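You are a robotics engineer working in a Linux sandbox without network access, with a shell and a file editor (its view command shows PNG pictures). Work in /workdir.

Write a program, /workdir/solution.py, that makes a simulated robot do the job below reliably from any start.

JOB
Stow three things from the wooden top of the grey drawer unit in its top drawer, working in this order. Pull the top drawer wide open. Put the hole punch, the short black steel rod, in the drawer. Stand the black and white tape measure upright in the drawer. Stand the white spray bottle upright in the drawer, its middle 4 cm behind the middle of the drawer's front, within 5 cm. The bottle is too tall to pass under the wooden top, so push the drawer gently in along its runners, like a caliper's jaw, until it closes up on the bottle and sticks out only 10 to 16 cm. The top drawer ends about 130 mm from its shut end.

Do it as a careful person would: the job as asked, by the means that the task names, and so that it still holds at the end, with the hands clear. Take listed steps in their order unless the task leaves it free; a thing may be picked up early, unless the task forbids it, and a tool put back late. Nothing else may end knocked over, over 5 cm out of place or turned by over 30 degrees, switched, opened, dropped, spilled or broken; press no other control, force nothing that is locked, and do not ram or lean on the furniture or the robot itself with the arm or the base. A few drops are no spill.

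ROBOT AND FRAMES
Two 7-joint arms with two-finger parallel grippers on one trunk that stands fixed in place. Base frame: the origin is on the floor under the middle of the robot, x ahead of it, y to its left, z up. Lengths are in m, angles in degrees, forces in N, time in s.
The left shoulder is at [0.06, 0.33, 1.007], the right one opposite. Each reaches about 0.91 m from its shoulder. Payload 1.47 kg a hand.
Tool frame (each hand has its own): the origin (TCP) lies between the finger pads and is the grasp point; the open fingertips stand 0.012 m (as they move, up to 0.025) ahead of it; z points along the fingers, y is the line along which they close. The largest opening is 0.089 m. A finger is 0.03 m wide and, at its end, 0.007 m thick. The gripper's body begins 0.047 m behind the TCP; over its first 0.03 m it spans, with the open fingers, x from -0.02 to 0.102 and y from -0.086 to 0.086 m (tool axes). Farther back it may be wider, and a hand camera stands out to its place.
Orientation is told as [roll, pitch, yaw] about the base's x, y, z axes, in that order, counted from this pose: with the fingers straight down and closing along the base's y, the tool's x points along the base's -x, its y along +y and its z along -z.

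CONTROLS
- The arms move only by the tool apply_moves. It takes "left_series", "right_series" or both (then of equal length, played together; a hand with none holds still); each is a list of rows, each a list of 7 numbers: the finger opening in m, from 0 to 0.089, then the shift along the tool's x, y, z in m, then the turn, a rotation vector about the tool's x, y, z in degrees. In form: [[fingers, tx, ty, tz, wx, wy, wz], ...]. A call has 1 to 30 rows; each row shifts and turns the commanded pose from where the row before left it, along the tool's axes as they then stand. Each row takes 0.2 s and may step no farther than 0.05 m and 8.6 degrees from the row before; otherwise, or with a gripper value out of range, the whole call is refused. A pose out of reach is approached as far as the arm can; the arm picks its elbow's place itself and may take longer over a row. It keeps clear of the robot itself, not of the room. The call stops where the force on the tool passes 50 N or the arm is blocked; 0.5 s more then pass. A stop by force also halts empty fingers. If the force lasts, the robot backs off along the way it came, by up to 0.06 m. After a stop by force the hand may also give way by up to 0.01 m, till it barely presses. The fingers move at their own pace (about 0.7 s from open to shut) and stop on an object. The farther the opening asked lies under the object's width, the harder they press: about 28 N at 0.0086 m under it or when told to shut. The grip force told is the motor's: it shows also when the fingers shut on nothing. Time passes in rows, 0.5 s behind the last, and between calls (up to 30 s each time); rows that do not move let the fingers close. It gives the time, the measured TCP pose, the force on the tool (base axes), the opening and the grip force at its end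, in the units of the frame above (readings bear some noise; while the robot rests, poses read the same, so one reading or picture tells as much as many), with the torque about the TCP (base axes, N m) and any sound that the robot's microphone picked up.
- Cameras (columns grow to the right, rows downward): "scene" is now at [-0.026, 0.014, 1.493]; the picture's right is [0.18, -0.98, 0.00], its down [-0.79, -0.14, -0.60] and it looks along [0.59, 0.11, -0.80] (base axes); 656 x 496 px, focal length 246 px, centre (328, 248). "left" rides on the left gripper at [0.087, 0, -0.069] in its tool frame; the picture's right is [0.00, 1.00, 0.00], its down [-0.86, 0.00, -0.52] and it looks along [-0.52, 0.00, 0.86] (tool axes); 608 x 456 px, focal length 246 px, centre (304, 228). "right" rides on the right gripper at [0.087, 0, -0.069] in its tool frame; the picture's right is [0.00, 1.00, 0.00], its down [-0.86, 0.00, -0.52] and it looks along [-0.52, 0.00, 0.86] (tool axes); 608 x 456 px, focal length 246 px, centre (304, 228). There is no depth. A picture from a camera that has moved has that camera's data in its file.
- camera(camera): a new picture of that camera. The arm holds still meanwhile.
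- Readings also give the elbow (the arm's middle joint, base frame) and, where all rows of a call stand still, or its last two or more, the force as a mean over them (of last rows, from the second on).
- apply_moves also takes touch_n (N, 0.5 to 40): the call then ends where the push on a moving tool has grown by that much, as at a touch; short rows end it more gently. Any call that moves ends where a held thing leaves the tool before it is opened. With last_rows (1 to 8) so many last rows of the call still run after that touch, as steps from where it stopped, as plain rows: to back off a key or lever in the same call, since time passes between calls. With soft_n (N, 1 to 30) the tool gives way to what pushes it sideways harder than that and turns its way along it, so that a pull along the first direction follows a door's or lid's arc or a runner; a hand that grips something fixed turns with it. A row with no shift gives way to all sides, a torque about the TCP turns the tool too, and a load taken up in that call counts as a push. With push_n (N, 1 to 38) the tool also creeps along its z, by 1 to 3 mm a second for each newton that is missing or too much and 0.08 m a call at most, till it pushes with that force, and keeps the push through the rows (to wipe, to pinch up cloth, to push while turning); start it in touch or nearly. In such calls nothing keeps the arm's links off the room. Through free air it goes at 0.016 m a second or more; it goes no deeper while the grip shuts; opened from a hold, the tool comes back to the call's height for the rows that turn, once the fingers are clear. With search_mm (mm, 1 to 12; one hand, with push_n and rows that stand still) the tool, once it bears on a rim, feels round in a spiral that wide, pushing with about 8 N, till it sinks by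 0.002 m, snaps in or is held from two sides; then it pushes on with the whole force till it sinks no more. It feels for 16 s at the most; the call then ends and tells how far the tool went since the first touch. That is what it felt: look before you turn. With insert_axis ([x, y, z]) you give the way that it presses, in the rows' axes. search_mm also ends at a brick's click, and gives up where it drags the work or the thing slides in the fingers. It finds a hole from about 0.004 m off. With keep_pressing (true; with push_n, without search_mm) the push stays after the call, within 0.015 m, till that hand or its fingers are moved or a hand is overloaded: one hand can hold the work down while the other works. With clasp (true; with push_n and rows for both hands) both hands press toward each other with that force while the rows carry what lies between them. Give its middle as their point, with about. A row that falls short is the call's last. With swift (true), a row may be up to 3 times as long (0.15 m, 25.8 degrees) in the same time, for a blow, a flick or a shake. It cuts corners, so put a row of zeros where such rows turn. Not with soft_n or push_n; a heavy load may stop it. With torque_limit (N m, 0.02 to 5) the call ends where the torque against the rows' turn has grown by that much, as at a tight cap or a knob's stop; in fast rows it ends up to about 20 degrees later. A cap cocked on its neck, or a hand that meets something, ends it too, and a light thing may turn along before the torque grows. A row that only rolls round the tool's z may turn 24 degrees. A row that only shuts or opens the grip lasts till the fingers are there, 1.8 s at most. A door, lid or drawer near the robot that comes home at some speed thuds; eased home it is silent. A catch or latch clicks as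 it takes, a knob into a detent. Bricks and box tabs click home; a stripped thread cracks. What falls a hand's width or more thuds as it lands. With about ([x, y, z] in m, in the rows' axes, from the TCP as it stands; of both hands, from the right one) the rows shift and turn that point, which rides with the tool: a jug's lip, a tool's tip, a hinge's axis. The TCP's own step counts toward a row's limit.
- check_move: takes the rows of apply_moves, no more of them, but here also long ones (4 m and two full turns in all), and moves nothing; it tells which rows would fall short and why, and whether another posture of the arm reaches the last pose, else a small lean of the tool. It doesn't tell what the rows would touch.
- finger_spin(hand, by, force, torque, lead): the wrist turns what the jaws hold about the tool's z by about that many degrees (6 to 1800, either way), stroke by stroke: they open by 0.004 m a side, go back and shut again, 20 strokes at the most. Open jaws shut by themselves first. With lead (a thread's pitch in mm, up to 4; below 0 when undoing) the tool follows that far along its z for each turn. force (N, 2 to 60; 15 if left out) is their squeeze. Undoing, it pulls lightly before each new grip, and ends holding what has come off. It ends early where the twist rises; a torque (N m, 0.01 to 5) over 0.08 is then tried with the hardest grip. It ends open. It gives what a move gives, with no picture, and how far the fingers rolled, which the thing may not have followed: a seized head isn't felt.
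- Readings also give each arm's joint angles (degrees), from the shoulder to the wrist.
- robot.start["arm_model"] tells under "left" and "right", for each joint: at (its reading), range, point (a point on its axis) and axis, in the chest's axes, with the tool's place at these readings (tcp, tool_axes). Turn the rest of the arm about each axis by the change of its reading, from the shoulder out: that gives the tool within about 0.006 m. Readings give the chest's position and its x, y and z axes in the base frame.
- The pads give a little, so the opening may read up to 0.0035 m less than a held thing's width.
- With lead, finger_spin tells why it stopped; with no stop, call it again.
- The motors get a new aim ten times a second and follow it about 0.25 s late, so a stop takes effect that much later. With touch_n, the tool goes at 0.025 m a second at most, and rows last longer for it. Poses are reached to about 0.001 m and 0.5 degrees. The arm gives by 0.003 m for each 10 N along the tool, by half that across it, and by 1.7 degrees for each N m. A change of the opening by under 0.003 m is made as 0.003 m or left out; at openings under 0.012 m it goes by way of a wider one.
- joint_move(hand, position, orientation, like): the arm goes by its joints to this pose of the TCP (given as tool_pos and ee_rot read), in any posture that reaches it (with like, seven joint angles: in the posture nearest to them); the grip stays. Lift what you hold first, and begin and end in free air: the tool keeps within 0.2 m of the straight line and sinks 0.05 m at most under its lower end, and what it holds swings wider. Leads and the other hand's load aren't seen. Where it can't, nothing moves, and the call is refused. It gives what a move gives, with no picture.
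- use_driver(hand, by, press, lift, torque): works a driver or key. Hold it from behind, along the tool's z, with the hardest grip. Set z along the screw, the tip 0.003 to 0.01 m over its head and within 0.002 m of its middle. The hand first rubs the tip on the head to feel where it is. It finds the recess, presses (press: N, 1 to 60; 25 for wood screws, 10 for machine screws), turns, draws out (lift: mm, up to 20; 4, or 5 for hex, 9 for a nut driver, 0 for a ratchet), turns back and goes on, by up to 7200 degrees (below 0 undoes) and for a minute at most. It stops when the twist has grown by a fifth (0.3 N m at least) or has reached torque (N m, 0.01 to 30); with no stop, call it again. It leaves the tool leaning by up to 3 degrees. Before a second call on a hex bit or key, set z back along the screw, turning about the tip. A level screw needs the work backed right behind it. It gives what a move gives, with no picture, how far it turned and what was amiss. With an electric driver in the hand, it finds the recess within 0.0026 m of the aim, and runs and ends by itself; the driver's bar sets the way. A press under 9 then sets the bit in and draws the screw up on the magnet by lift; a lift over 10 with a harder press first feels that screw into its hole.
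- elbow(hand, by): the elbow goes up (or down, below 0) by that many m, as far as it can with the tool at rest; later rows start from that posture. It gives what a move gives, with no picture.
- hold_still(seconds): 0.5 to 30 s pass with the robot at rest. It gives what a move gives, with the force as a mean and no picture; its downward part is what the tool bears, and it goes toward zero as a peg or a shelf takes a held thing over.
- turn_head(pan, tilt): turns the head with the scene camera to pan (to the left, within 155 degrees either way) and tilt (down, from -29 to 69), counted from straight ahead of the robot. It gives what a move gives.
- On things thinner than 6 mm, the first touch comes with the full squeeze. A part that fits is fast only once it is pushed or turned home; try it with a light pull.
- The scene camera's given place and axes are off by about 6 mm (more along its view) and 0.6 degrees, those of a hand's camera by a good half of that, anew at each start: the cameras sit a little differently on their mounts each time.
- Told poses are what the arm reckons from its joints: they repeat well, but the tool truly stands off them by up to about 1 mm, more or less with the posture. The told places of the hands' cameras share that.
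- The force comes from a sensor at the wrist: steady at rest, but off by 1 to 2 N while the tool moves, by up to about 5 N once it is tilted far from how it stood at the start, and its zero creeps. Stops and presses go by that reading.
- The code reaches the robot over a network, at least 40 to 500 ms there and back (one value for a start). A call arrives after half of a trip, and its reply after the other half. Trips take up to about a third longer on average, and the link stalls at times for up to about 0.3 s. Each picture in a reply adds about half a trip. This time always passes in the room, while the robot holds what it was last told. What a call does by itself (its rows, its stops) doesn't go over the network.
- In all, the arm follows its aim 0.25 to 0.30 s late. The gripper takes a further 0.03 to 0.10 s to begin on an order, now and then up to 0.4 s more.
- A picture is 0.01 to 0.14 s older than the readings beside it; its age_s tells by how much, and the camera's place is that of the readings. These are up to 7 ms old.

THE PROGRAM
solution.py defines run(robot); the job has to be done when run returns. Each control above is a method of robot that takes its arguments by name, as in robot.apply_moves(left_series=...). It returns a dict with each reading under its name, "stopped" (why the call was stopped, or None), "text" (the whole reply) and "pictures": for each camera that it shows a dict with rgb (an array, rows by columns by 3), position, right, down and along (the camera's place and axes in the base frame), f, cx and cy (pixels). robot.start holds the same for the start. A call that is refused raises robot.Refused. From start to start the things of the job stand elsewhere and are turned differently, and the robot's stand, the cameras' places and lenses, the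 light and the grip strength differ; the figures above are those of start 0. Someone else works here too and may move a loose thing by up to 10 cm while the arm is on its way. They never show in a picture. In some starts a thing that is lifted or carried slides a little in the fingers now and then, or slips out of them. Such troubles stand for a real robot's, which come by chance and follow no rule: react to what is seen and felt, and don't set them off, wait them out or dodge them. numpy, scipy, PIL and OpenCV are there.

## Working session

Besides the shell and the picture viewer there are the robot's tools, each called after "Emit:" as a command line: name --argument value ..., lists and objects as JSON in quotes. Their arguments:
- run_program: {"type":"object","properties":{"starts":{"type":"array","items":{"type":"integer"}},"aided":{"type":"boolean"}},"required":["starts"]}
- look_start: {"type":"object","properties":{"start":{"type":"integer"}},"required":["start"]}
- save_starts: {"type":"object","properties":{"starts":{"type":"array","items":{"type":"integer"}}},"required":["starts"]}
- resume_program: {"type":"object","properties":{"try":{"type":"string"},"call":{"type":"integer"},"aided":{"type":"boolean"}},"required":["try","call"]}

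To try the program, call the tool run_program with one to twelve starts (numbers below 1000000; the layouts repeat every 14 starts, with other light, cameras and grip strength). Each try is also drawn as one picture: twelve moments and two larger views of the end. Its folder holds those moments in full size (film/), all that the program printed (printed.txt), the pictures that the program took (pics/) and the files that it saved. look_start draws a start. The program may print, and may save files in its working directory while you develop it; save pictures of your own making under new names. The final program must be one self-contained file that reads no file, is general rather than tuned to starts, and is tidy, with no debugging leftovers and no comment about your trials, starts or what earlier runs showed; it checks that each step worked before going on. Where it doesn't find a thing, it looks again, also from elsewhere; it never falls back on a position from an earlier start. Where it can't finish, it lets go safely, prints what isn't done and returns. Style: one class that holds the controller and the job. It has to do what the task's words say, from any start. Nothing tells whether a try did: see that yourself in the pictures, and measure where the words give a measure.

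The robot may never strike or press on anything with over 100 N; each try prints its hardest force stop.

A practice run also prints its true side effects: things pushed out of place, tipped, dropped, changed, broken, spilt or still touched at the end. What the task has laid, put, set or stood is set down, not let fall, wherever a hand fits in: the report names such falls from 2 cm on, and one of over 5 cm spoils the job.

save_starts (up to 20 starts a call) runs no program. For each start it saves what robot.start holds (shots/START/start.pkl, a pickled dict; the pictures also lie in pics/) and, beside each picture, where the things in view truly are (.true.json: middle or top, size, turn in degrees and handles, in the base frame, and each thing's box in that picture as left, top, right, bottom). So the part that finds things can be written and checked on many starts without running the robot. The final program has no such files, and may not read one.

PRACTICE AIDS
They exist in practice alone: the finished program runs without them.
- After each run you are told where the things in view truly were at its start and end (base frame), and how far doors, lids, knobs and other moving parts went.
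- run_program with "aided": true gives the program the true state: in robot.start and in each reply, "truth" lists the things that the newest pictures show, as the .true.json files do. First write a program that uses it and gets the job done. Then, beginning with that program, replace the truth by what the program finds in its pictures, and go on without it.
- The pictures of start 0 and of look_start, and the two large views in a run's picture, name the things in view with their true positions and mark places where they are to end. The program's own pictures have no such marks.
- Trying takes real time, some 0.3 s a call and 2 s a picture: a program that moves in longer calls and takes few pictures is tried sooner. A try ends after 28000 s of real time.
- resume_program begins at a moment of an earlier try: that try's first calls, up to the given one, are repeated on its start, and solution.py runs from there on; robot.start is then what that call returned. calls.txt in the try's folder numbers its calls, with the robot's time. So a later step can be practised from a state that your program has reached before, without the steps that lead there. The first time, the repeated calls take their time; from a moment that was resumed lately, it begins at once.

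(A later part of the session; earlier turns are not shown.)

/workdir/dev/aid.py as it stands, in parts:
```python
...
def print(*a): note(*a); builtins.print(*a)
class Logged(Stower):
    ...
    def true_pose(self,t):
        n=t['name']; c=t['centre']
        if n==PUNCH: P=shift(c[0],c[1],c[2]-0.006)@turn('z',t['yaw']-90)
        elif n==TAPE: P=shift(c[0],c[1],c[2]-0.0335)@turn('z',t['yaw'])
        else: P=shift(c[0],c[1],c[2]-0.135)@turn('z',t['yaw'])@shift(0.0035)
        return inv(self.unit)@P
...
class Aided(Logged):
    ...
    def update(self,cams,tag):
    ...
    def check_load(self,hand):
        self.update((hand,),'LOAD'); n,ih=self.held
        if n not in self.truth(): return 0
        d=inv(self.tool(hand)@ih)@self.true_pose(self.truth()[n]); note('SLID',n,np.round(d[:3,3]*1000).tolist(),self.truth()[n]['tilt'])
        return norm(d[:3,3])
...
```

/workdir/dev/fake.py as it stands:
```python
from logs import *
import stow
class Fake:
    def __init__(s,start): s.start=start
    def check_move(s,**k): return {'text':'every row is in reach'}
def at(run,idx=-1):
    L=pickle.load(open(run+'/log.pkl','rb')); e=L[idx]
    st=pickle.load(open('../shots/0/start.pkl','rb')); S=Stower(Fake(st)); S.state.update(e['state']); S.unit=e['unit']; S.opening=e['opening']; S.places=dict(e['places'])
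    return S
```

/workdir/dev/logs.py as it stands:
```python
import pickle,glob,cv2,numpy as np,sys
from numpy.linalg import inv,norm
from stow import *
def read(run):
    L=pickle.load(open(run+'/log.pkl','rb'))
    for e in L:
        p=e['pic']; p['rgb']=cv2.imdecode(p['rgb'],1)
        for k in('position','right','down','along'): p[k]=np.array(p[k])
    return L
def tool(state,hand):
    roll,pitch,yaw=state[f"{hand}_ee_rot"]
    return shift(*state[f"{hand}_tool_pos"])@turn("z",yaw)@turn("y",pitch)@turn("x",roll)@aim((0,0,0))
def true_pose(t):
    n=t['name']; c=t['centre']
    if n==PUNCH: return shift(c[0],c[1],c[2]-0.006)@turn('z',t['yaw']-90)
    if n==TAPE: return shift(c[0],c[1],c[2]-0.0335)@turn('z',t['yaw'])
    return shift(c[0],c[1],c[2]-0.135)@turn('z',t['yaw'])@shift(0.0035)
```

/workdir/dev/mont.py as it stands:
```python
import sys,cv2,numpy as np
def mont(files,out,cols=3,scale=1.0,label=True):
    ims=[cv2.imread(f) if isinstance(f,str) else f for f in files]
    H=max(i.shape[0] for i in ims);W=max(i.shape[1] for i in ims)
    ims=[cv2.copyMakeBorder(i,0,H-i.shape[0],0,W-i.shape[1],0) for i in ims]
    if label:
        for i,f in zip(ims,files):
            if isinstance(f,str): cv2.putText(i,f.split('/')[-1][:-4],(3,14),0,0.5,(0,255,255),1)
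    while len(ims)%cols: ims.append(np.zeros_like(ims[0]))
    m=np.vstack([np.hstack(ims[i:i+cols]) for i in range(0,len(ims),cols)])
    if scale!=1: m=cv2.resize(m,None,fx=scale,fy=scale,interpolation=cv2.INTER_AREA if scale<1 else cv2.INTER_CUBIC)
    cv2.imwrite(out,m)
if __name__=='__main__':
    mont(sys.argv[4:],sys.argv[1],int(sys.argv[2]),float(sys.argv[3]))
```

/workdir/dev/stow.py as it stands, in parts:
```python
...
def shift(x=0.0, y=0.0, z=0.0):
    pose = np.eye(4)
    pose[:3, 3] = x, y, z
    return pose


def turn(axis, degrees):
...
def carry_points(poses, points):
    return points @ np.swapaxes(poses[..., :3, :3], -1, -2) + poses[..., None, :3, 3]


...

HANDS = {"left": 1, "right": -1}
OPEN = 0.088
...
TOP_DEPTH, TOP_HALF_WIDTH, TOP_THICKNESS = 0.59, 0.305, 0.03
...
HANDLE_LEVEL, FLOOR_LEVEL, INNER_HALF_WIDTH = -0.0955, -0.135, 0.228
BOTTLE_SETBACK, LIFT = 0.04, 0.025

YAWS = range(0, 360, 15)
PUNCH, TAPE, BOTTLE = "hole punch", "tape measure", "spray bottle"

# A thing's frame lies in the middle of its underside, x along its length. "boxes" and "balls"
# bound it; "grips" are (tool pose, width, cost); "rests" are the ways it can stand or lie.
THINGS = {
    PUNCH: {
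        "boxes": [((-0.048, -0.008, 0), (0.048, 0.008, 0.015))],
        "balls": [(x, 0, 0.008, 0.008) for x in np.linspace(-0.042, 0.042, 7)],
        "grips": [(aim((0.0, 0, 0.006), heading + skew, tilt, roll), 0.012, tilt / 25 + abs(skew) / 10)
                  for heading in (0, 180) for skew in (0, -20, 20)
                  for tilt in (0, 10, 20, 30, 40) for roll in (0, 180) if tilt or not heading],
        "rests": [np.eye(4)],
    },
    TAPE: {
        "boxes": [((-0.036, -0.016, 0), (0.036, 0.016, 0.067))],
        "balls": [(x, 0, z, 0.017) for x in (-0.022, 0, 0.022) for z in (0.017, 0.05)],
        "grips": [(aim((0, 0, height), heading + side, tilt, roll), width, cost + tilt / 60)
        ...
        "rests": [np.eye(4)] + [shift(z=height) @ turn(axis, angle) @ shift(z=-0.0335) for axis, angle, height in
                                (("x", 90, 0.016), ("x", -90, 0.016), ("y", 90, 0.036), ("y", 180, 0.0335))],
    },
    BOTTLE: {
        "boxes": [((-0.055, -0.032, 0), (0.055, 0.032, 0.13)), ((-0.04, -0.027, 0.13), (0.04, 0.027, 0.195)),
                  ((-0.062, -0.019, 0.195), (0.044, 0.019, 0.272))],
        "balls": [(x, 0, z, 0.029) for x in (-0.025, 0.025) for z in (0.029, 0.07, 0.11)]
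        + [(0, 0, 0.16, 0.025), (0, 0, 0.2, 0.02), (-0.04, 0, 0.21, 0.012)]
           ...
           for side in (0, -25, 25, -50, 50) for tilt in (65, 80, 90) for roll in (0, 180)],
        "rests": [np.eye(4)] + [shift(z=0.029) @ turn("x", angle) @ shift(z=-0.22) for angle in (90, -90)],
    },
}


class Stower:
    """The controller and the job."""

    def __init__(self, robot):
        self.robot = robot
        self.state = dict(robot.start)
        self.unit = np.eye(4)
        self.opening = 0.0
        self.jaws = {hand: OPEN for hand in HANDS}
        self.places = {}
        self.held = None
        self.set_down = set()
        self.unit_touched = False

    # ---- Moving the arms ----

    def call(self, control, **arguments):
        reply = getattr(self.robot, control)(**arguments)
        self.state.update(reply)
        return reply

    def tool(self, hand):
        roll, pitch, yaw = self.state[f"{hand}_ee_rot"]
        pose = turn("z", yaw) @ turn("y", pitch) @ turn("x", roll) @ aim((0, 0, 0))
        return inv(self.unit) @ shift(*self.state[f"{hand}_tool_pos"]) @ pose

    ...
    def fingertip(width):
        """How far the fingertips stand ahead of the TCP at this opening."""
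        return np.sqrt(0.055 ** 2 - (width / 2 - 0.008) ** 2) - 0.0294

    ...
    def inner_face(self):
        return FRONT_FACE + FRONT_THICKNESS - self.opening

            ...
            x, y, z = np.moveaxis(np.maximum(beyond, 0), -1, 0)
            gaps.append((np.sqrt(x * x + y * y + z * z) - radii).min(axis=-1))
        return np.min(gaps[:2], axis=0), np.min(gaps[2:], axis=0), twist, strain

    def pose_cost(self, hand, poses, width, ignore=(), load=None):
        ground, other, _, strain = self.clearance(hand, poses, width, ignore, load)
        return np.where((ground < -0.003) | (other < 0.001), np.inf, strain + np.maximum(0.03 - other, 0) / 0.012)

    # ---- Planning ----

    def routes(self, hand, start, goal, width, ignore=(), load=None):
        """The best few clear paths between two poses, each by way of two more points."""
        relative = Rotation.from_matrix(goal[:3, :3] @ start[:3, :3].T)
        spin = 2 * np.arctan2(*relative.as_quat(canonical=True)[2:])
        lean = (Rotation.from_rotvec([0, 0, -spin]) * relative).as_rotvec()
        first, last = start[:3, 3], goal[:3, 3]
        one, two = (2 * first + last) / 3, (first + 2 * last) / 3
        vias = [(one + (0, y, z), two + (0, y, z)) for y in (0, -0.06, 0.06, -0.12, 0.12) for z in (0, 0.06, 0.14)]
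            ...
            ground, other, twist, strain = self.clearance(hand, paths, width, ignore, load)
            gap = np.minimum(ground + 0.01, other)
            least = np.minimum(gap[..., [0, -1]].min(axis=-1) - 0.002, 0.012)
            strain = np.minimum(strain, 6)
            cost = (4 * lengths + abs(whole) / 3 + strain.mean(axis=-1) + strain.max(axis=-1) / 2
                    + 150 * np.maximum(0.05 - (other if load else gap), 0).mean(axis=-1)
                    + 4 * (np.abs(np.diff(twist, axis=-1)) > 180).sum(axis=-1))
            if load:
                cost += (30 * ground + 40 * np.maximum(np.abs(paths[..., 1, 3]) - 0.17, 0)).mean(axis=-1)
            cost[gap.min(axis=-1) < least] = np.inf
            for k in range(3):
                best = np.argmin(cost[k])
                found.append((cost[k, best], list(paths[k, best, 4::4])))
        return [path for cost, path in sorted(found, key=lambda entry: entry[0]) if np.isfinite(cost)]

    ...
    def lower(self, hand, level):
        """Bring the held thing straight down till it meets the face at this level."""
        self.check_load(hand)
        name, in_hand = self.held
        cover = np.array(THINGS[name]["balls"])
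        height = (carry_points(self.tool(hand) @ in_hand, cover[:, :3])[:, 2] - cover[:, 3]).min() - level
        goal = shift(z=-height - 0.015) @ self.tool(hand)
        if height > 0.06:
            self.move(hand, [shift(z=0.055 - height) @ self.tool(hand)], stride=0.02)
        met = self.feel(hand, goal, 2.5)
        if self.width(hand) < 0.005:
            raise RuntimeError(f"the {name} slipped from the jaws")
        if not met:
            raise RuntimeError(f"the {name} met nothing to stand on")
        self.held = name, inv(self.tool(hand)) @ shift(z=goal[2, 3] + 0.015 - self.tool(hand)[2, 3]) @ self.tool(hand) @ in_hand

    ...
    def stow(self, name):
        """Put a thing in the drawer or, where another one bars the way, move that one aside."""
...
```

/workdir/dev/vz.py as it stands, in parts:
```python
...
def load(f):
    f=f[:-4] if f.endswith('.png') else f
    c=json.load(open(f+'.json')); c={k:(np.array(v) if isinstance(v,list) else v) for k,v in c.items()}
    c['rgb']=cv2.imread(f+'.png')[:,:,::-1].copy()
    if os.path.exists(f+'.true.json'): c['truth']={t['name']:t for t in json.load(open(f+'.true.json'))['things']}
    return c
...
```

```bash
cd /workdir/dev; python3 - <<'E'
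s=open('stow.py').read()
def rep(a,b):
    global s
    assert s.count(a)==1,(s.count(a),a)
    s=s.replace(a,b)
rep('''                cost += (30 * ground + 40 * np.maximum(np.abs(paths[..., 1, 3]) - 0.17, 0)).mean(axis=-1)
''','''                x, y = np.moveaxis((paths @ load[1])[..., :2, 3], -1, 0)
                outside = np.abs(y) - np.where(x > 0, TOP_HALF_WIDTH, INNER_HALF_WIDTH) + 0.05
                cost += (30 * ground + 30 * np.maximum(outside + 0.05, 0)).mean(axis=-1)
                cost[outside.max(axis=-1) > max(outside[0, 0, 0], 0) + 0.015] = np.inf
''')
rep('''        self.check_load(hand)
        name, in_hand = self.held
''','''        name, in_hand = self.held
''')
rep('''HANDS = {"left"''','''def ramp(values, low, high):
    return np.clip((values - low) / (high - low), 0, 1)


def lattice(*axes):
    return np.array(list(itertools.product(*axes)), float)


def rings(*sections):
    """Points round a body whose sections (z, half length, half width) are ovals."""
    angles = np.linspace(0, 2 * np.pi, 16, endpoint=False)
    return np.array([(a * np.cos(t), b * np.sin(t), z) for z, a, b in sections for t in angles])


def slab(outline, *ys):
    """Points of a plate with this outline (x, z) between the given y."""
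    return np.array([(x, y, z) for x, z in outline for y in ys])


def arc(radius, height, degrees):
    return [(radius * np.cos(t), height + radius * np.sin(t)) for t in np.radians(np.arange(0, degrees + 1, 20))]


def climb(score, state, moves, rounds):
    """Pattern search: make any move that raises the score, with ever smaller steps."""
    best, size = score(state), 1.0
    for _ in range(60):
        before = best
        for move, sign in itertools.product(moves, (1, -1)):
            trial = move(state, sign * size)
            value = score(trial)
            if value > best:
                best, state = value, trial
        if best == before:
            size /= 2
            if size < 0.5 ** rounds:
                break
    return best, state


HANDS = {"left"''')
rep('''# A thing's frame lies''','''# The paints that a part may bear; NOT_BLACK is the rim that sets a thin black part off.
WOOD, WHITE, BLACK, ORANGE, WHITE_OR_ORANGE, WHITE_OR_BLACK, NOT_BLACK = range(1, 8)

# A thing's frame lies''')
rep('''        "rests": [np.eye(4)],
''','''        "rests": [np.eye(4)],
        "parts": [(BLACK, rings((-0.047, 0.003, 0.003), (-0.03, 0.0055, 0.0055), (0.047, 0.006, 0.006))[:, [2, 1, 0]] + (0, 0, 0.006))],
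        "rim": lattice((-0.058, 0.058), (-0.018, 0.018), (0.006,)),
        "mark": (BLACK, (0, 0, 0.006), 0.006),
''')
rep('''("y", 180, 0.0335))],
''','''("y", 180, 0.0335))],
        "parts": [(BLACK, slab(arc(0.035, 0.032, 180) + [(-0.035, 0), (0.035, 0)], -0.0155, 0.0155))]
        + [(WHITE, slab(arc(0.026, 0.033, 340), y)) for y in (-0.016, 0.016)]
        + [(WHITE_OR_BLACK, lattice((-0.02, 0.02), (y,), (0.018, 0.048))) for y in (-0.017, 0.017)],
        "mark": (BLACK, (0, 0, 0.0335), 0.02),
''')
rep('''@ shift(z=-0.22) for angle in (90, -90)],
''','''@ shift(z=-0.22) for angle in (90, -90)],
        "parts": [(WHITE, rings((0.002, 0.051, 0.028), (0.1, 0.052, 0.029), (0.135, 0.038, 0.023))),
                  (WHITE, rings((0.135, 0.038, 0.023), (0.172, 0.014, 0.013))),
                  (WHITE, rings((0.172, 0.013, 0.013), (0.205, 0.013, 0.013))),
                  (ORANGE, rings((0.205, 0.0155, 0.0155), (0.225, 0.0155, 0.0155))),
                  (ORANGE, rings((0.225, 0.01, 0.01), (0.236, 0.01, 0.01))),
                  (WHITE, slab([(-0.044, 0.242), (-0.044, 0.268), (0.03, 0.269), (0.04, 0.24), (0, 0.236)], -0.013, 0.013)),
                  (ORANGE, lattice((-0.058, -0.044), (-0.009, 0.009), (0.246, 0.264))),
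                  (ORANGE, slab([(-0.046, 0.198), (-0.041, 0.198), (-0.028, 0.24), (-0.04, 0.242)], -0.006, 0.006))]
        + [(WHITE_OR_ORANGE, lattice((-0.042, 0.042), (y * 0.6,), (0.01, 0.09))) for y in (-0.029, 0.029)],
        "mark": (ORANGE, (0, 0, 0.22), 0.012),
''')
rep('''    # ---- Planning ----
''','''    # ---- Seeing ----

    def project(self, view, points):
        """Pixels and depths of points."""
        seen = carry_points(view["lens"] @ self.unit, points)
        return seen[..., :2] / np.maximum(seen[..., 2:], 0.02) + view["offset"], seen[..., 2]

    def outline(self, view, points):
        """The outline of a convex body in sixteenths of a pixel, or None if it is behind the camera."""
        pixels, depths = self.project(view, points)
        ahead = depths > 0.02
        return cv2.convexHull(np.int32(16 * pixels[ahead]))[:, 0] if ahead.sum() > 2 else None

    def stencil(self, view, bodies, grow=0):
        mask = np.zeros(view["tones"].shape[1:], np.uint8)
        for points in bodies:
            outline = self.outline(view, points)
            if outline is not None:
                cv2.fillConvexPoly(mask, outline, 1, shift=4)
        return cv2.dilate(mask, np.ones((2 * grow + 1,) * 2, np.uint8)) > 0

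    def own_hand(self, hand):
        """The convex pieces of a hand that its camera sees."""
        half, tip = self.width(hand) / 2 - 0.003, self.fingertip(self.width(hand)) + 0.003
        finger = np.array([(x, y, z) for x in (-0.02, 0.02) for y, z in
                           ((half, tip), (half + 0.014, tip), (half + 0.045, tip - 0.045), (0.095, -0.05), (0, -0.05))])
        body = lattice((-0.03, 0.043), (-0.1, 0.1), (-0.08, -0.045))
        return [carry_points(self.tool(hand), piece) for piece in (finger, finger * (1, -1, 1), body)]

    def make_view(self, camera, picture):
        """A picture as the tones of its pixels (red, blue, brightness) and its projection."""
        axes = np.array([picture[key] for key in ("right", "down", "along")])
        lens = np.eye(4)
        lens[:3] = (np.array([[picture["f"], 0, picture["cx"] - 0.5], [0, picture["f"], picture["cy"] - 0.5], [0, 0, 1]])
                    @ np.column_stack([axes, -axes @ picture["position"]]))
        red, green, blue = np.moveaxis(np.log(cv2.GaussianBlur(np.float32(picture["rgb"]), (0, 0), 0.6) + 8), -1, 0)
        view = {"camera": camera, "lens": lens, "offset": np.zeros(2), "f": picture["f"],
                "tones": np.array([red - green, blue - green, np.maximum(red, green)])}
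        view["hidden"] = self.stencil(view, self.own_hand(camera) if camera in HANDS else [])
        return view

    def sort_colours(self, view, wooden, known):
        """Share each pixel among the paints, going by the wood's tone in this picture."""
        red, blue, light = view["tones"]
        wooden = wooden & ~view["hidden"] & (red - blue > 0.42) & (red > 0.1) & (red < 0.36)
        if wooden.sum() > 500:
            self.wood_tones[view["camera"]] = np.median(red[wooden]), np.median(blue[wooden])
        wood_red, wood_blue = self.wood_tones.get(view["camera"], (0.22, -0.38))
        known = wooden | known & ~view["hidden"]
        black = ramp(np.median(light[known] if known.sum() > 500 else light) - light, 0.5, 0.95)
        orange = ramp(red - wood_red, 0.12, 0.3) * (1 - black)
        white = ramp(wood_red - red + blue - wood_blue, 0.15, 0.35) * (1 - black - orange)
        wood = 1 - black - orange - white
        view["shares"] = np.array([0 * wood, wood, white, black, orange, white + orange, white + black, -black / 2])

    def top_fit(self, view):
        """How much more of the top's outline is filled with wood than with anything else."""
        return (view["shares"][WOOD][self.stencil(view, [TOP_POINTS]) & ~view["hidden"]] - 0.5).sum()

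    def prepare(self, view, align):
        """Work out, for each pixel and paint, how much better that paint explains it than the bare unit."""
        drawer = lattice(np.linspace(self.inner_face() - 0.02, 0.02, 12), np.linspace(-0.26, 0.26, 14), (FLOOR_LEVEL, -0.05))
        self.sort_colours(view, self.stencil(view, [TOP_POINTS]), self.stencil(view, [drawer]))
        if align:
            moves = [lambda offset, size, axis=axis: offset + 2 * size * axis for axis in np.eye(2)]
            view["offset"] = climb(lambda offset: self.top_fit({**view, "offset": offset}), np.zeros(2), moves, 2)[1]
        shares = view["shares"]
        bare = np.where(self.stencil(view, [drawer]), shares[WHITE], 1 - shares[ORANGE])
        bare = np.where(self.stencil(view, [TOP_POINTS]), shares[WOOD], bare)
        view["gains"] = shares * ~view["hidden"]
        view["gains"][WOOD:NOT_BLACK] -= bare * ~view["hidden"]
        return view

    def look(self, camera, align=False):
        return self.prepare(self.make_view(camera, self.call("camera", camera=camera)["pictures"][camera]), align)

    def gains(self, view, name, pose):
        """Draw a thing at a pose; returns the gain of each pixel in the drawing's box."""
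        drawn = []
        for paint, points in THINGS[name]["parts"]:
            points = carry_points(pose, points)
            drawn.append((norm(points.mean(axis=0) - view["eye"]), paint, self.outline(view, points)))
        if "rim" in THINGS[name]:
            drawn.append((np.inf, NOT_BLACK, self.outline(view, carry_points(pose, THINGS[name]["rim"]))))
        drawn = sorted((part for part in drawn if part[2] is not None), key=lambda part: -part[0])
        if not drawn:
            return np.zeros(1)
        corners = np.vstack([outline for _, _, outline in drawn]) // 16
        (left, top), (right, bottom) = np.maximum(corners.min(axis=0), 0), np.maximum(corners.max(axis=0) + 2, 0)
        gains = view["gains"][:, top:bottom, left:right]
        if not gains.size:
            return np.zeros(1)
        paints = np.zeros(gains.shape[1:], np.uint8)
        for _, paint, outline in drawn:
            cv2.fillConvexPoly(paints, np.int32(outline - (16 * left, 16 * top)), paint, shift=4)
        return np.take_along_axis(gains, paints[None], 0)

    def support(self, views, name, pose):
        """How well the views bear a pose out; one in which the thing is covered counts little."""
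        sums = np.array([self.gains(view, name, pose).sum() for view in views])
        return np.maximum(sums, 0.3 * sums).sum()

    def guesses(self, views, name):
        """Poses that put a thing's most telling part where the views show that part's paint."""
        paint, mark, radius = THINGS[name]["mark"]
        found = []
        for level, xs, width in ((0.0, (-0.01, TOP_DEPTH - 0.1), TOP_HALF_WIDTH), (FLOOR_LEVEL, (self.inner_face(), 0.06), 0.25)):
            grid = np.stack(np.meshgrid(np.arange(*xs, 0.004), np.arange(-width, width, 0.004), [level]), -1)[:, :, 0]
            for rest in THINGS[name]["rests"] if grid.size else []:
                votes = np.zeros(grid.shape[:2], np.float32)
                for view in views:
                    pixels, depths = self.project(view, grid + carry_points(rest, np.array([mark]))[0])
                    votes += (depths > 0.05) * cv2.remap(np.maximum(view["gains"][paint], 0), np.float32(pixels), None, cv2.INTER_LINEAR)
                votes = cv2.GaussianBlur(votes, (0, 0), radius / 0.004)
                peaks = (votes == cv2.dilate(votes, np.ones((9, 9), np.uint8))) & (votes > 0.08)
                for spot in grid[peaks][np.argsort(-votes[peaks])[:3]]:
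                    found.append([shift(*spot) @ turn("z", yaw) @ rest for yaw in YAWS[::2]])
        return found

    def locate(self, views, name):
        """The pose at which the views show a thing best, and how sure that is from 0 to 1."""
        def score(pose):
            return self.support(views, name, pose)

        def spin(pose, size):
            centre = shift(*carry_points(pose, np.array([THINGS[name]["mark"][1]]))[0])
            return centre @ turn("z", 12 * size) @ inv(centre) @ pose

        moves = [spin] + [lambda pose, size, axis=axis: shift(*0.008 * size * axis) @ pose for axis in np.eye(3)[:2]]
        seeds = sorted(((score(pose), k, pose) for k, poses in enumerate(self.guesses(views, name)) for pose in poses),
                       key=lambda seed: -seed[0])
        seeds = [pose for n, (_, k, pose) in enumerate(seeds) if sum(seed[1] == k for seed in seeds[:n]) < 2][:8]
        fits = [climb(score, pose, moves, 1) for pose in seeds + ([self.places[name]] if name in self.places else [])]
        fits = [climb(score, pose, moves, 3) for _, pose in sorted(fits, key=lambda fit: -fit[0])[:2]]
        if not fits:
            return None, 0.0, 0.0
        best, pose = max(fits, key=lambda fit: fit[0])
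        gains = [self.gains(view, name, pose) for view in views]
        area = sum(max(gain.sum(), 0) * (norm(pose[:3, 3] - view["eye"]) / view["f"]) ** 2 for gain, view in zip(gains, views))
        return pose, best / (sum(np.abs(gain).sum() for gain in gains) + 10), area

    def discount(self, views, name):
        """Leave the pixels of a thing whose place is known out of the search for the others."""
        for view in views:
            bodies = [carry_points(self.places[name], points) for _, points in THINGS[name]["parts"]]
            view["gains"] *= ~self.stencil(view, bodies, 1)

    # ---- Planning ----
''')
rep('''        view["hidden"] = self.stencil''','''        view["eye"] = carry_points(inv(self.unit), np.array([picture["position"]]))[0]
        view["hidden"] = self.stencil''')
rep('''        self.unit_touched = False
''','''        self.unit_touched = False
        self.wood_tones = {}
''')
rep('''BOTTLE_SETBACK, LIFT =''','''TOP_POINTS = lattice(np.linspace(0, TOP_DEPTH, 12), np.linspace(-TOP_HALF_WIDTH, TOP_HALF_WIDTH, 12), (-TOP_THICKNESS, 0))
BOTTLE_SETBACK, LIFT =''')
open('stow.py','w').write(s)
E
cat > pv.py <<'E'
from fake import *
from mont import mont
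START=pickle.load(open('../shots/0/start.pkl','rb'))
def ctx(e,S=None):
    S=S or Stower(Fake(START)); S.state.update(e['state']); S.unit=e['unit'].copy(); S.opening=e['opening']; S.places=dict(e['places']); S.held=e['held']
    return S
def view(S,e,align=False): 
    v=S.prepare(S.make_view(e['cam'],e['pic']),align); v['rgb']=e['pic']['rgb']; return v
def classes(v):
    sh=v['shares']; im=sh[WOOD][...,None]*[80,160,200]+sh[WHITE][...,None]*[230,230,230]+sh[ORANGE][...,None]*[0,0,255]
    im[v['hidden']]=im[v['hidden']]*0.5+[100,30,0]
    return im.astype(np.uint8)
def overlay(S,v,poses,k=1,box=None,im=None):
    im=(v['rgb'][:,:,::-1] if im is None else im).copy()
    x0,y0,x1,y1=box or (0,0,im.shape[1],im.shape[0])
    im=cv2.resize(im[y0:y1,x0:x1],None,fx=k,fy=k,interpolation=cv2.INTER_CUBIC)
    def poly(pts,col):
        o=S.outline(v,pts)
        if o is not None: cv2.polylines(im,[np.int32(((o/16+0.5-[x0,y0])*k-0.5)*16)],True,col,1,cv2.LINE_AA,4)
    poly(TOP_POINTS,(255,0,0))
    for n,P in poses.items():
        for paint,pts in THINGS[n]['parts']: poly(carry_points(P,pts),{ORANGE:(255,255,0),WHITE:(0,200,0),BLACK:(255,0,255)}.get(paint,(128,128,0)))
    return im
def truths(S,e): return {n:inv(S.unit)@true_pose(t) for n,t in e['truth'].items() if n in THINGS}
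E
cat > v1.py <<'E'
from pv import *
L=read('../runs/010_start13'); print([(e['n'],e['tag'][0]+e['cam'][0]) for e in L])
ims=[]
for i in map(int,sys.argv[1:]):
    e=L[i]; S=ctx(e); v=view(S,e,e['tag']=='SURVEY'); print(v['offset'])
    ims+=[overlay(S,v,truths(S,e)),classes(v)]
mont(ims,'/tmp/a.png',4,1,False)
E
python3 v1.py 3 5 7 15 23 25
```

```text
[(0, 'Sl'), (1, 'Sr'), (2, 'Ss'), (3, 'Sl'), (4, 'Sr'), (5, 'Ss'), (6, 'Ir'), (7, 'Ir'), (8, 'Ir'), (9, 'Lr'), (10, 'Lr'), (11, 'Sl'), (12, 'Sr'), (13, 'Ss'), (14, 'Ir'), (15, 'Ir'), (16, 'Ir'), (17, 'Lr'), (18, 'Lr'), (19, 'Sl'), (20, 'Sr'), (21, 'Ss'), (22, 'Il'), (23, 'Il'), (24, 'Il'), (25, 'Ll'), (26, 'Ll'), (27, 'Ll'), (28, 'Sl'), (29, 'Sr'), (30, 'Ss'), (31, 'Sl'), (32, 'Sr'), (33, 'Ss')]
[3.5 0.5]
[-4. -6.]
[0. 0.]
[0. 0.]
[0. 0.]
[0. 0.]
```

View /tmp/a.png

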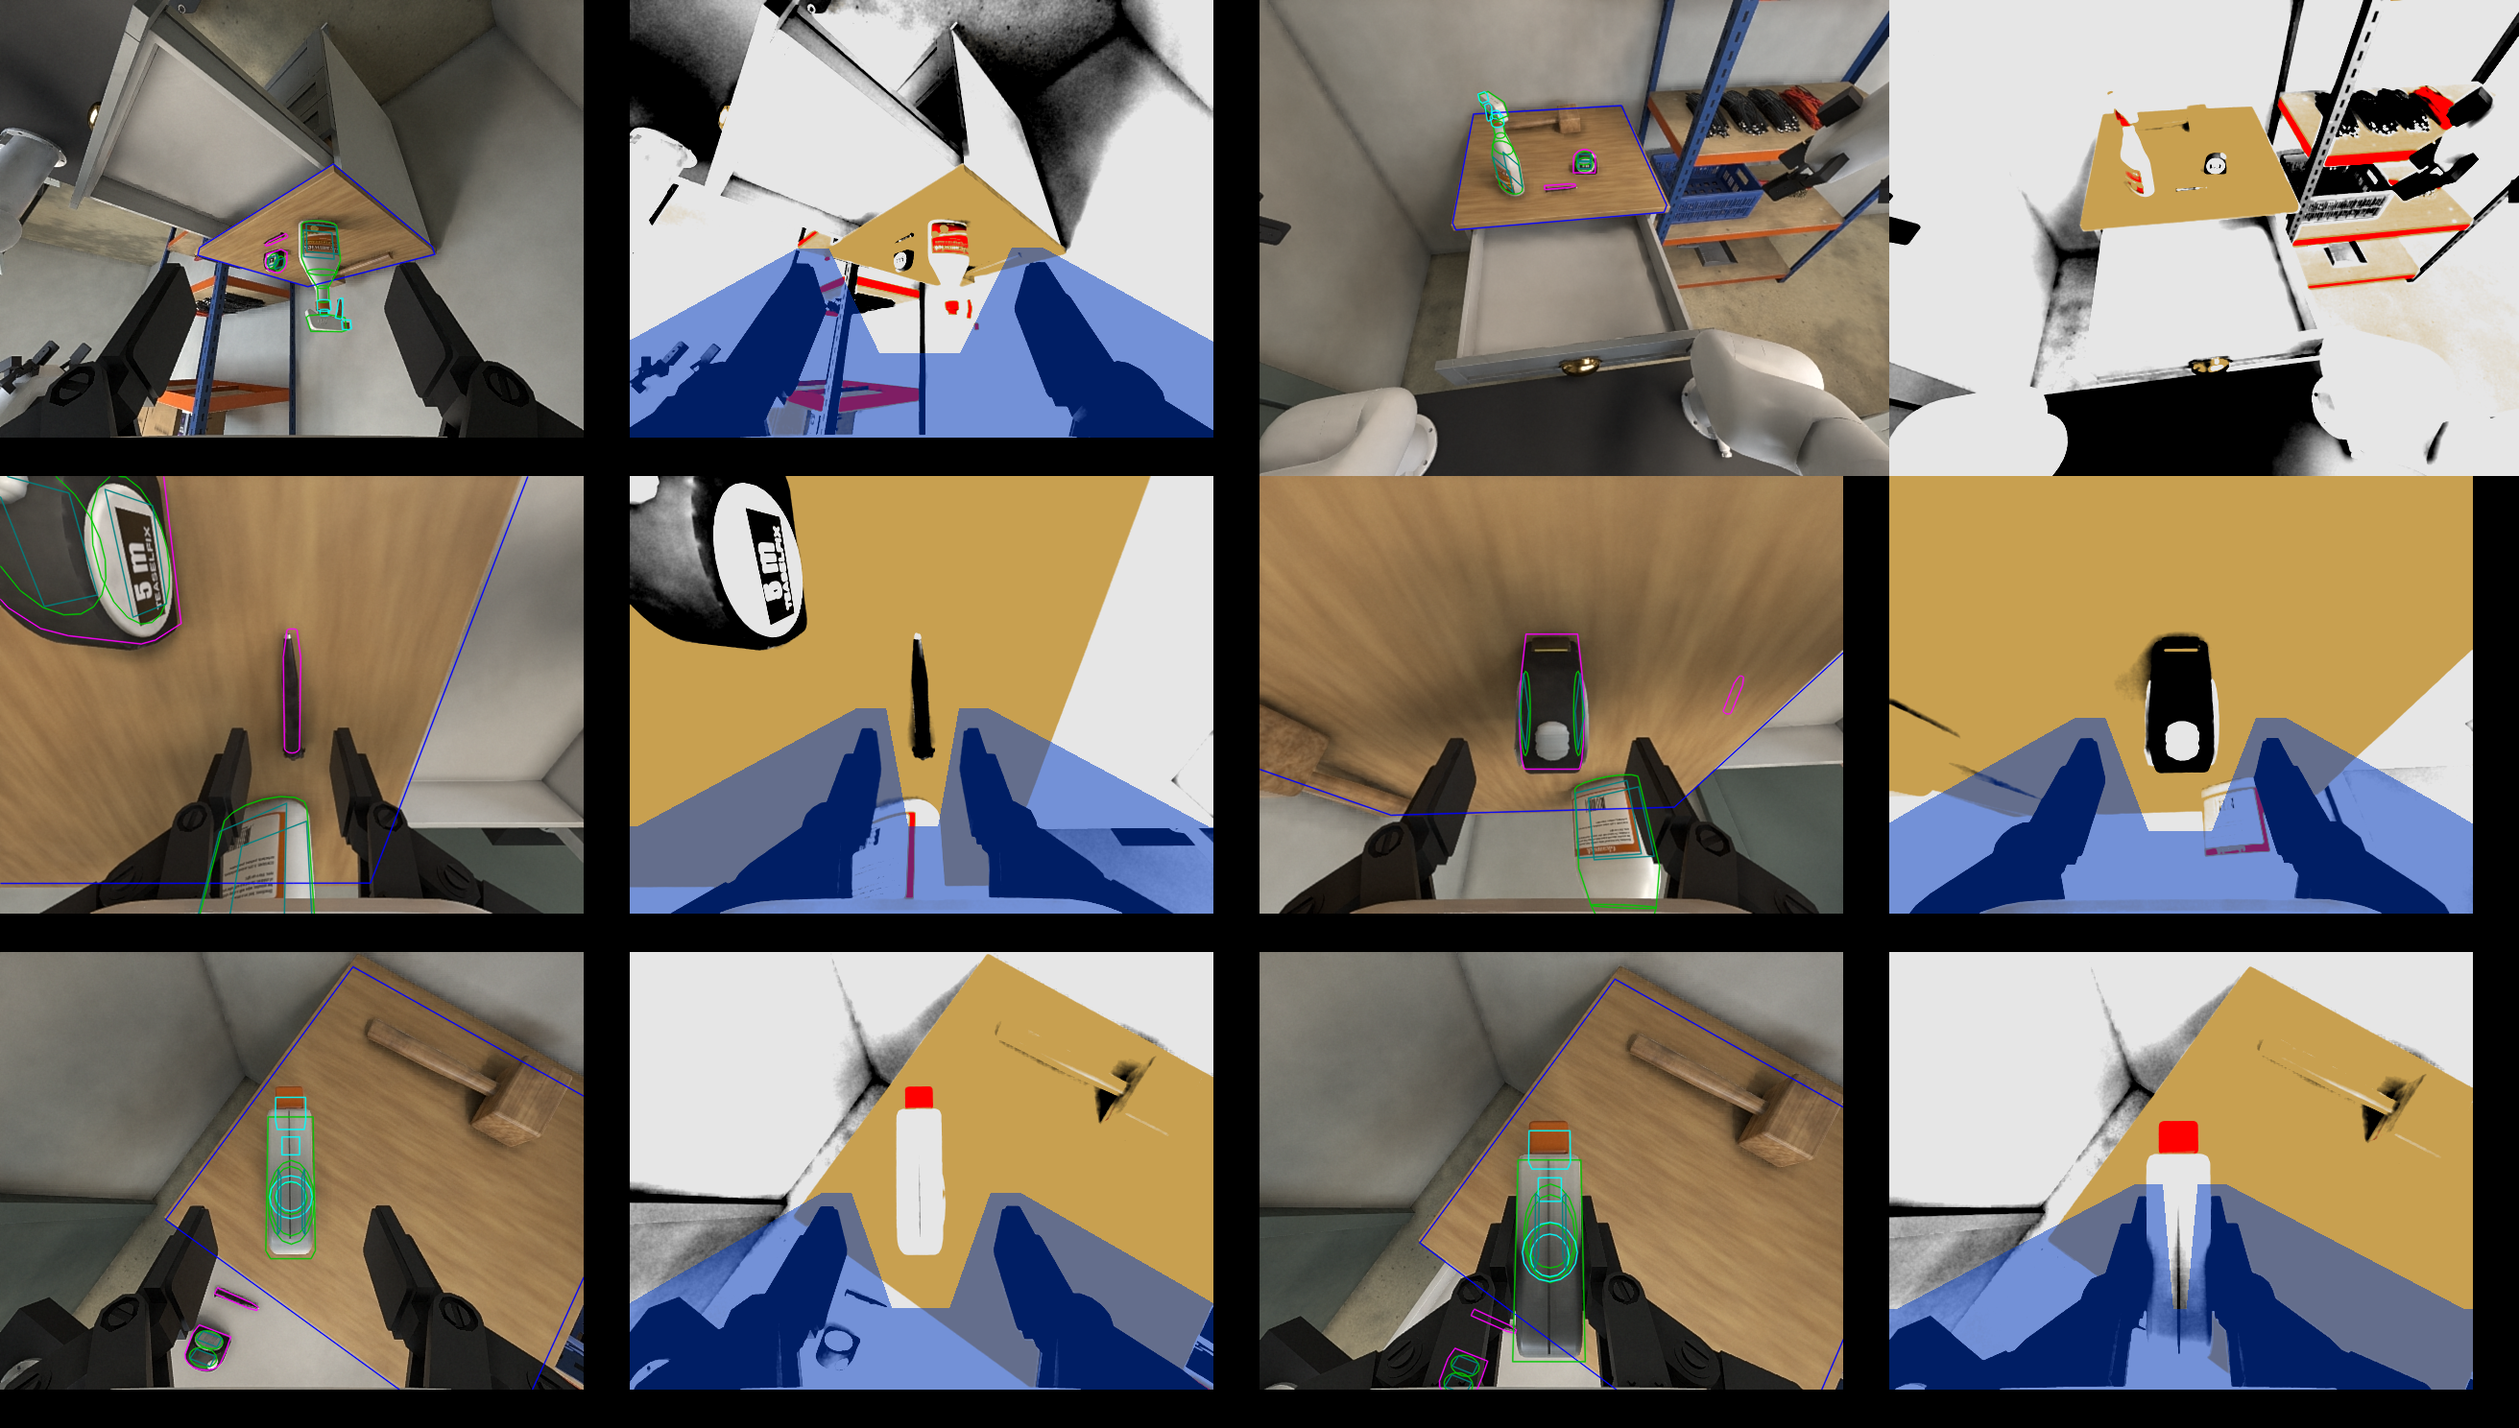

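```bash
cd /workdir/dev; cat > s2.py <<'E'
from pv import *
import collections
D=collections.defaultdict(list)
for run in sorted(glob.glob('../runs/010_*'))+sorted(glob.glob('../runs/009_*')):
    S=None
    for e in read(run):
        if e['tag']=='LOAD' or e['opening']<0.3: continue
        S=ctx(e,S); v=view(S,e,e['tag']=='SURVEY'); T=truths(S,e); red,blue,l=v['tones']
        drawer=S.stencil(v,[lattice(np.linspace(S.inner_face()+0.05,-0.0,12),np.linspace(-0.2,0.2,14),(FLOOR_LEVEL,))]); top=S.stencil(v,[TOP_POINTS])
        ok=~v['hidden']; wood=top&ok&(red-blue>0.42)&(red<0.36)
        allb=S.stencil(v,[carry_points(P,p) for n,P in T.items() for _,p in THINGS[n]['parts']],4)
        if wood.sum()<500: continue
        ref=np.median(l[wood]); kind='far ' if e['tag']=='SURVEY' else 'near'
        if e['cam']=='scene': kind='scen'
        def add(k,m):
            if m.sum()>8: D[k,kind].append(np.percentile(l[m]-ref,[10,50,90]).tolist()+[np.median(S.wood_tones[e['cam']][0]-red[m]+blue[m]-S.wood_tones[e['cam']][1])])
        er=lambda m,k=3: cv2.erode(m.astype(np.uint8),np.ones((k,k)))>0
        add('floor',drawer&~top&ok&~allb); add('wood',er(top,9)&ok&~allb)
        bot=S.stencil(v,[carry_points(T[BOTTLE],p) for _,p in THINGS[BOTTLE]['parts']],2) if BOTTLE in T else ~ok
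        for n,P in T.items():
            w='top' if P[2,3]>-0.05 else 'drw'; parts=THINGS[n]['parts']; st=lambda i,g=0:S.stencil(v,[carry_points(P,parts[j][1]) for j in i],g)
            if n==PUNCH: add('punch'+w,er(st([0]))&ok&~bot)
            if n==TAPE:
                side=1+int((inv(P)@[*v['eye'],1])[1]>0)
                add('tape'+w,er(st([0]))&~st([side],1)&ok&~bot); add('disc'+w,er(st([side]))&~st([side+2])&ok&~bot)
            if n==BOTTLE: add('bottle'+w,er(st([1,2,5]))&ok&~st([3,4,6,7],1))
for k in sorted(D):
    a=np.array(D[k]); print('%-10s %s n%3d'%(*k,len(a)),' p10 %5.2f(%5.2f..%5.2f) p50 %5.2f(%5.2f..%5.2f) p90 %5.2f(%5.2f..%5.2f) neutral %5.2f(%5.2f..%5.2f)'%tuple(x for j in range(4) for x in (np.median(a[:,j]),*np.percentile(a[:,j],[3,97]))))
E
python3 s2.py
cat > s3.py <<'E'
from pv import *
V=[]
for run in sorted(glob.glob('../runs/010_*'))+sorted(glob.glob('../runs/009_*')):
    for e in read(run)[3:6]:
        S=ctx(e); V.append((S,view(S,e,True)))
import stow
for D,W,T in [(0.59,0.305,0.03),(0.60,0.305,0.03),(0.61,0.305,0.03),(0.62,0.305,0.03),(0.60,0.30,0.03),(0.60,0.31,0.03),(0.60,0.305,0.025),(0.60,0.305,0.02),(0.60,0.30,0.025)]:
    stow.TOP_POINTS=lattice((0,D),(-W,W),(-T,0)); tot=0; off=[]
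    for S,v in V:
        moves=[lambda o,s,a=a:o+2*s*a for a in np.eye(2)]
        b,o=climb(lambda o:S.top_fit({**v,'offset':o}),v['offset'],moves,2); tot+=b; off.append(o)
    off=np.array(off).reshape(-1,3,2)
    print(D,W,T,round(tot/len(V),1),off.mean(0).round(1).tolist(),off.std(0).round(1).tolist())
E
python3 s3.py
```

```text
bottledrw  far  n 28  p10 -0.29(-0.42..-0.12) p50  0.07(-0.31.. 0.28) p90  0.34(-0.07.. 0.43) neutral  0.52( 0.48.. 0.55)
bottledrw  near n  6  p10 -0.38(-0.60..-0.10) p50  0.00(-0.37.. 0.18) p90  0.14(-0.15.. 0.27) neutral  0.53( 0.51.. 0.54)
bottledrw  scen n 14  p10 -0.14(-0.26.. 0.07) p50  0.23( 0.10.. 0.32) p90  0.38( 0.32.. 0.48) neutral  0.55( 0.52.. 0.56)
bottletop  far  n149  p10 -0.20(-0.33..-0.00) p50  0.14(-0.25.. 0.30) p90  0.32( 0.19.. 0.40) neutral  0.52( 0.46.. 0.54)
bottletop  near n 33  p10 -0.22(-0.62.. 0.30) p50  0.09(-0.29.. 0.40) p90  0.28(-0.05.. 0.51) neutral  0.51( 0.47.. 0.55)
bottletop  scen n 76  p10 -0.11(-0.18.. 0.02) p50  0.18( 0.08.. 0.33) p90  0.34( 0.27.. 0.42) neutral  0.54( 0.52.. 0.58)
discdrw    far  n 42  p10 -0.57(-1.48..-0.16) p50 -0.25(-0.74..-0.02) p90 -0.00(-0.21.. 0.25) neutral  0.53( 0.51.. 0.56)
discdrw    near n  8  p10 -0.47(-1.35..-0.43) p50 -0.39(-0.92..-0.30) p90 -0.20(-0.45..-0.08) neutral  0.53( 0.50.. 0.54)
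discdrw    scen n  5  p10 -0.92(-1.16..-0.17) p50 -0.71(-0.79.. 0.03) p90  0.01(-0.28.. 0.18) neutral  0.53( 0.52.. 0.54)
disctop    far  n 88  p10 -0.50(-1.06..-0.04) p50 -0.13(-0.41.. 0.14) p90  0.18(-0.31.. 0.26) neutral  0.47( 0.29.. 0.52)
disctop    near n 58  p10 -1.18(-1.70.. 0.02) p50 -0.84(-1.45.. 0.24) p90 -0.59(-1.31.. 0.36) neutral  0.45( 0.19.. 0.54)
disctop    scen n 41  p10 -0.56(-0.87..-0.29) p50 -0.17(-0.58..-0.06) p90  0.16(-0.07.. 0.24) neutral  0.50( 0.40.. 0.54)
floor      far  n180  p10 -0.04(-0.21.. 0.10) p50  0.09(-0.07.. 0.18) p90  0.14( 0.02.. 0.24) neutral  0.55( 0.52.. 0.57)
floor      near n 74  p10  0.01(-0.27.. 0.20) p50  0.14(-0.10.. 0.35) p90  0.22( 0.03.. 0.60) neutral  0.54( 0.49.. 0.57)
floor      scen n 90  p10 -0.01(-0.15.. 0.10) p50  0.10( 0.00.. 0.17) p90  0.13( 0.06.. 0.21) neutral  0.56( 0.53.. 0.57)
punchdrw   far  n150  p10 -0.97(-1.48..-0.11) p50 -0.28(-1.09.. 0.03) p90 -0.01(-0.50.. 0.09) neutral  0.54( 0.46.. 0.56)
punchdrw   near n 33  p10 -1.23(-1.52.. 0.08) p50 -0.87(-1.21.. 0.13) p90 -0.26(-0.54.. 0.16) neutral  0.49(-0.01.. 0.54)
punchdrw   scen n 74  p10 -0.64(-1.49..-0.07) p50  0.01(-1.08.. 0.05) p90  0.06(-0.51.. 0.16) neutral  0.55( 0.49.. 0.57)
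punchtop   far  n 30  p10 -0.62(-1.00..-0.21) p50 -0.15(-0.37..-0.04) p90 -0.01(-0.18.. 0.08) neutral  0.09( 0.05.. 0.13)
punchtop   near n 38  p10 -1.29(-1.58..-1.13) p50 -0.82(-1.29..-0.49) p90 -0.26(-0.73..-0.04) neutral  0.34( 0.10.. 0.41)
punchtop   scen n 15  p10 -0.68(-0.87..-0.41) p50 -0.08(-0.22..-0.02) p90  0.01(-0.05.. 0.04) neutral  0.10( 0.06.. 0.13)
tapedrw    far  n 54  p10 -1.44(-1.73..-1.15) p50 -0.83(-1.11..-0.50) p90  0.02(-0.61.. 0.13) neutral  0.51( 0.48.. 0.55)
tapedrw    near n 14  p10 -1.48(-1.59..-0.81) p50 -0.74(-1.05..-0.57) p90 -0.09(-0.32.. 0.25) neutral  0.49( 0.47.. 0.52)
tapedrw    scen n 27  p10 -1.27(-1.42..-1.15) p50 -0.83(-0.95..-0.61) p90  0.09(-0.30.. 0.15) neutral  0.51( 0.49.. 0.53)
tapetop    far  n126  p10 -1.40(-1.64..-0.99) p50 -0.84(-1.04..-0.55) p90 -0.16(-0.36.. 0.07) neutral  0.29( 0.12.. 0.46)
tapetop    near n 68  p10 -1.40(-1.92..-1.01) p50 -0.94(-1.51..-0.67) p90  0.00(-0.91.. 0.31) neutral  0.45( 0.06.. 0.51)
tapetop    scen n 63  p10 -1.23(-1.47..-0.97) p50 -0.75(-0.99..-0.67) p90 -0.01(-0.73.. 0.08) neutral  0.32( 0.13.. 0.49)
wood       far  n180  p10 -0.15(-0.21..-0.08) p50  0.01( 0.00.. 0.03) p90  0.09( 0.07.. 0.14) neutral -0.00(-0.00.. 0.00)
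wood       near n114  p10 -0.22(-0.44..-0.07) p50  0.01(-0.00.. 0.05) p90  0.14( 0.06.. 0.32) neutral -0.00(-0.00.. 0.02)
wood       scen n 90  p10 -0.16(-0.22..-0.13) p50  0.01( 0.00.. 0.03) p90  0.09( 0.08.. 0.12) neutral -0.00(-0.00..-0.00)
0.59 0.305 0.03 8163.3 [[2.1, 1.3], [-2.9, 1.1], [0.3, -1.9]] [[1.0, 1.2], [0.8, 1.2], [2.7, 2.0]]
0.6 0.305 0.03 8124.2 [[2.0, 1.2], [-3.0, 1.0], [0.3, -1.8]] [[0.9, 1.2], [0.9, 1.3], [2.8, 2.0]]
0.61 0.305 0.03 8075.4 [[2.0, 1.2], [-3.0, 1.0], [0.3, -1.7]] [[0.9, 1.2], [0.8, 1.3], [2.8, 2.0]]
0.62 0.305 0.03 8026.8 [[1.8, 1.1], [-3.0, 1.0], [0.3, -1.6]] [[1.1, 1.3], [0.7, 1.3], [2.8, 1.9]]
0.6 0.3 0.03 8106.2 [[2.9, 0.8], [-4.5, 0.4], [0.7, -1.9]] [[0.9, 1.2], [0.9, 1.5], [3.1, 2.0]]
0.6 0.31 0.03 8019.1 [[0.4, 2.0], [-1.4, 1.8], [0.1, -1.4]] [[1.2, 1.5], [0.9, 1.5], [2.8, 2.0]]
0.6 0.305 0.025 8185.1 [[1.5, 0.3], [-2.7, 0.0], [0.4, -0.7]] [[1.0, 1.2], [0.9, 1.3], [2.7, 2.0]]
0.6 0.305 0.02 8180.6 [[1.2, -0.6], [-2.0, -0.7], [0.6, 0.2]] [[1.0, 1.3], [1.0, 1.3], [2.7, 2.2]]
0.6 0.3 0.025 8114.9 [[2.4, 0.0], [-4.0, -0.6], [0.8, -0.8]] [[1.1, 1.2], [0.8, 1.6], [3.3, 2.0]]
```

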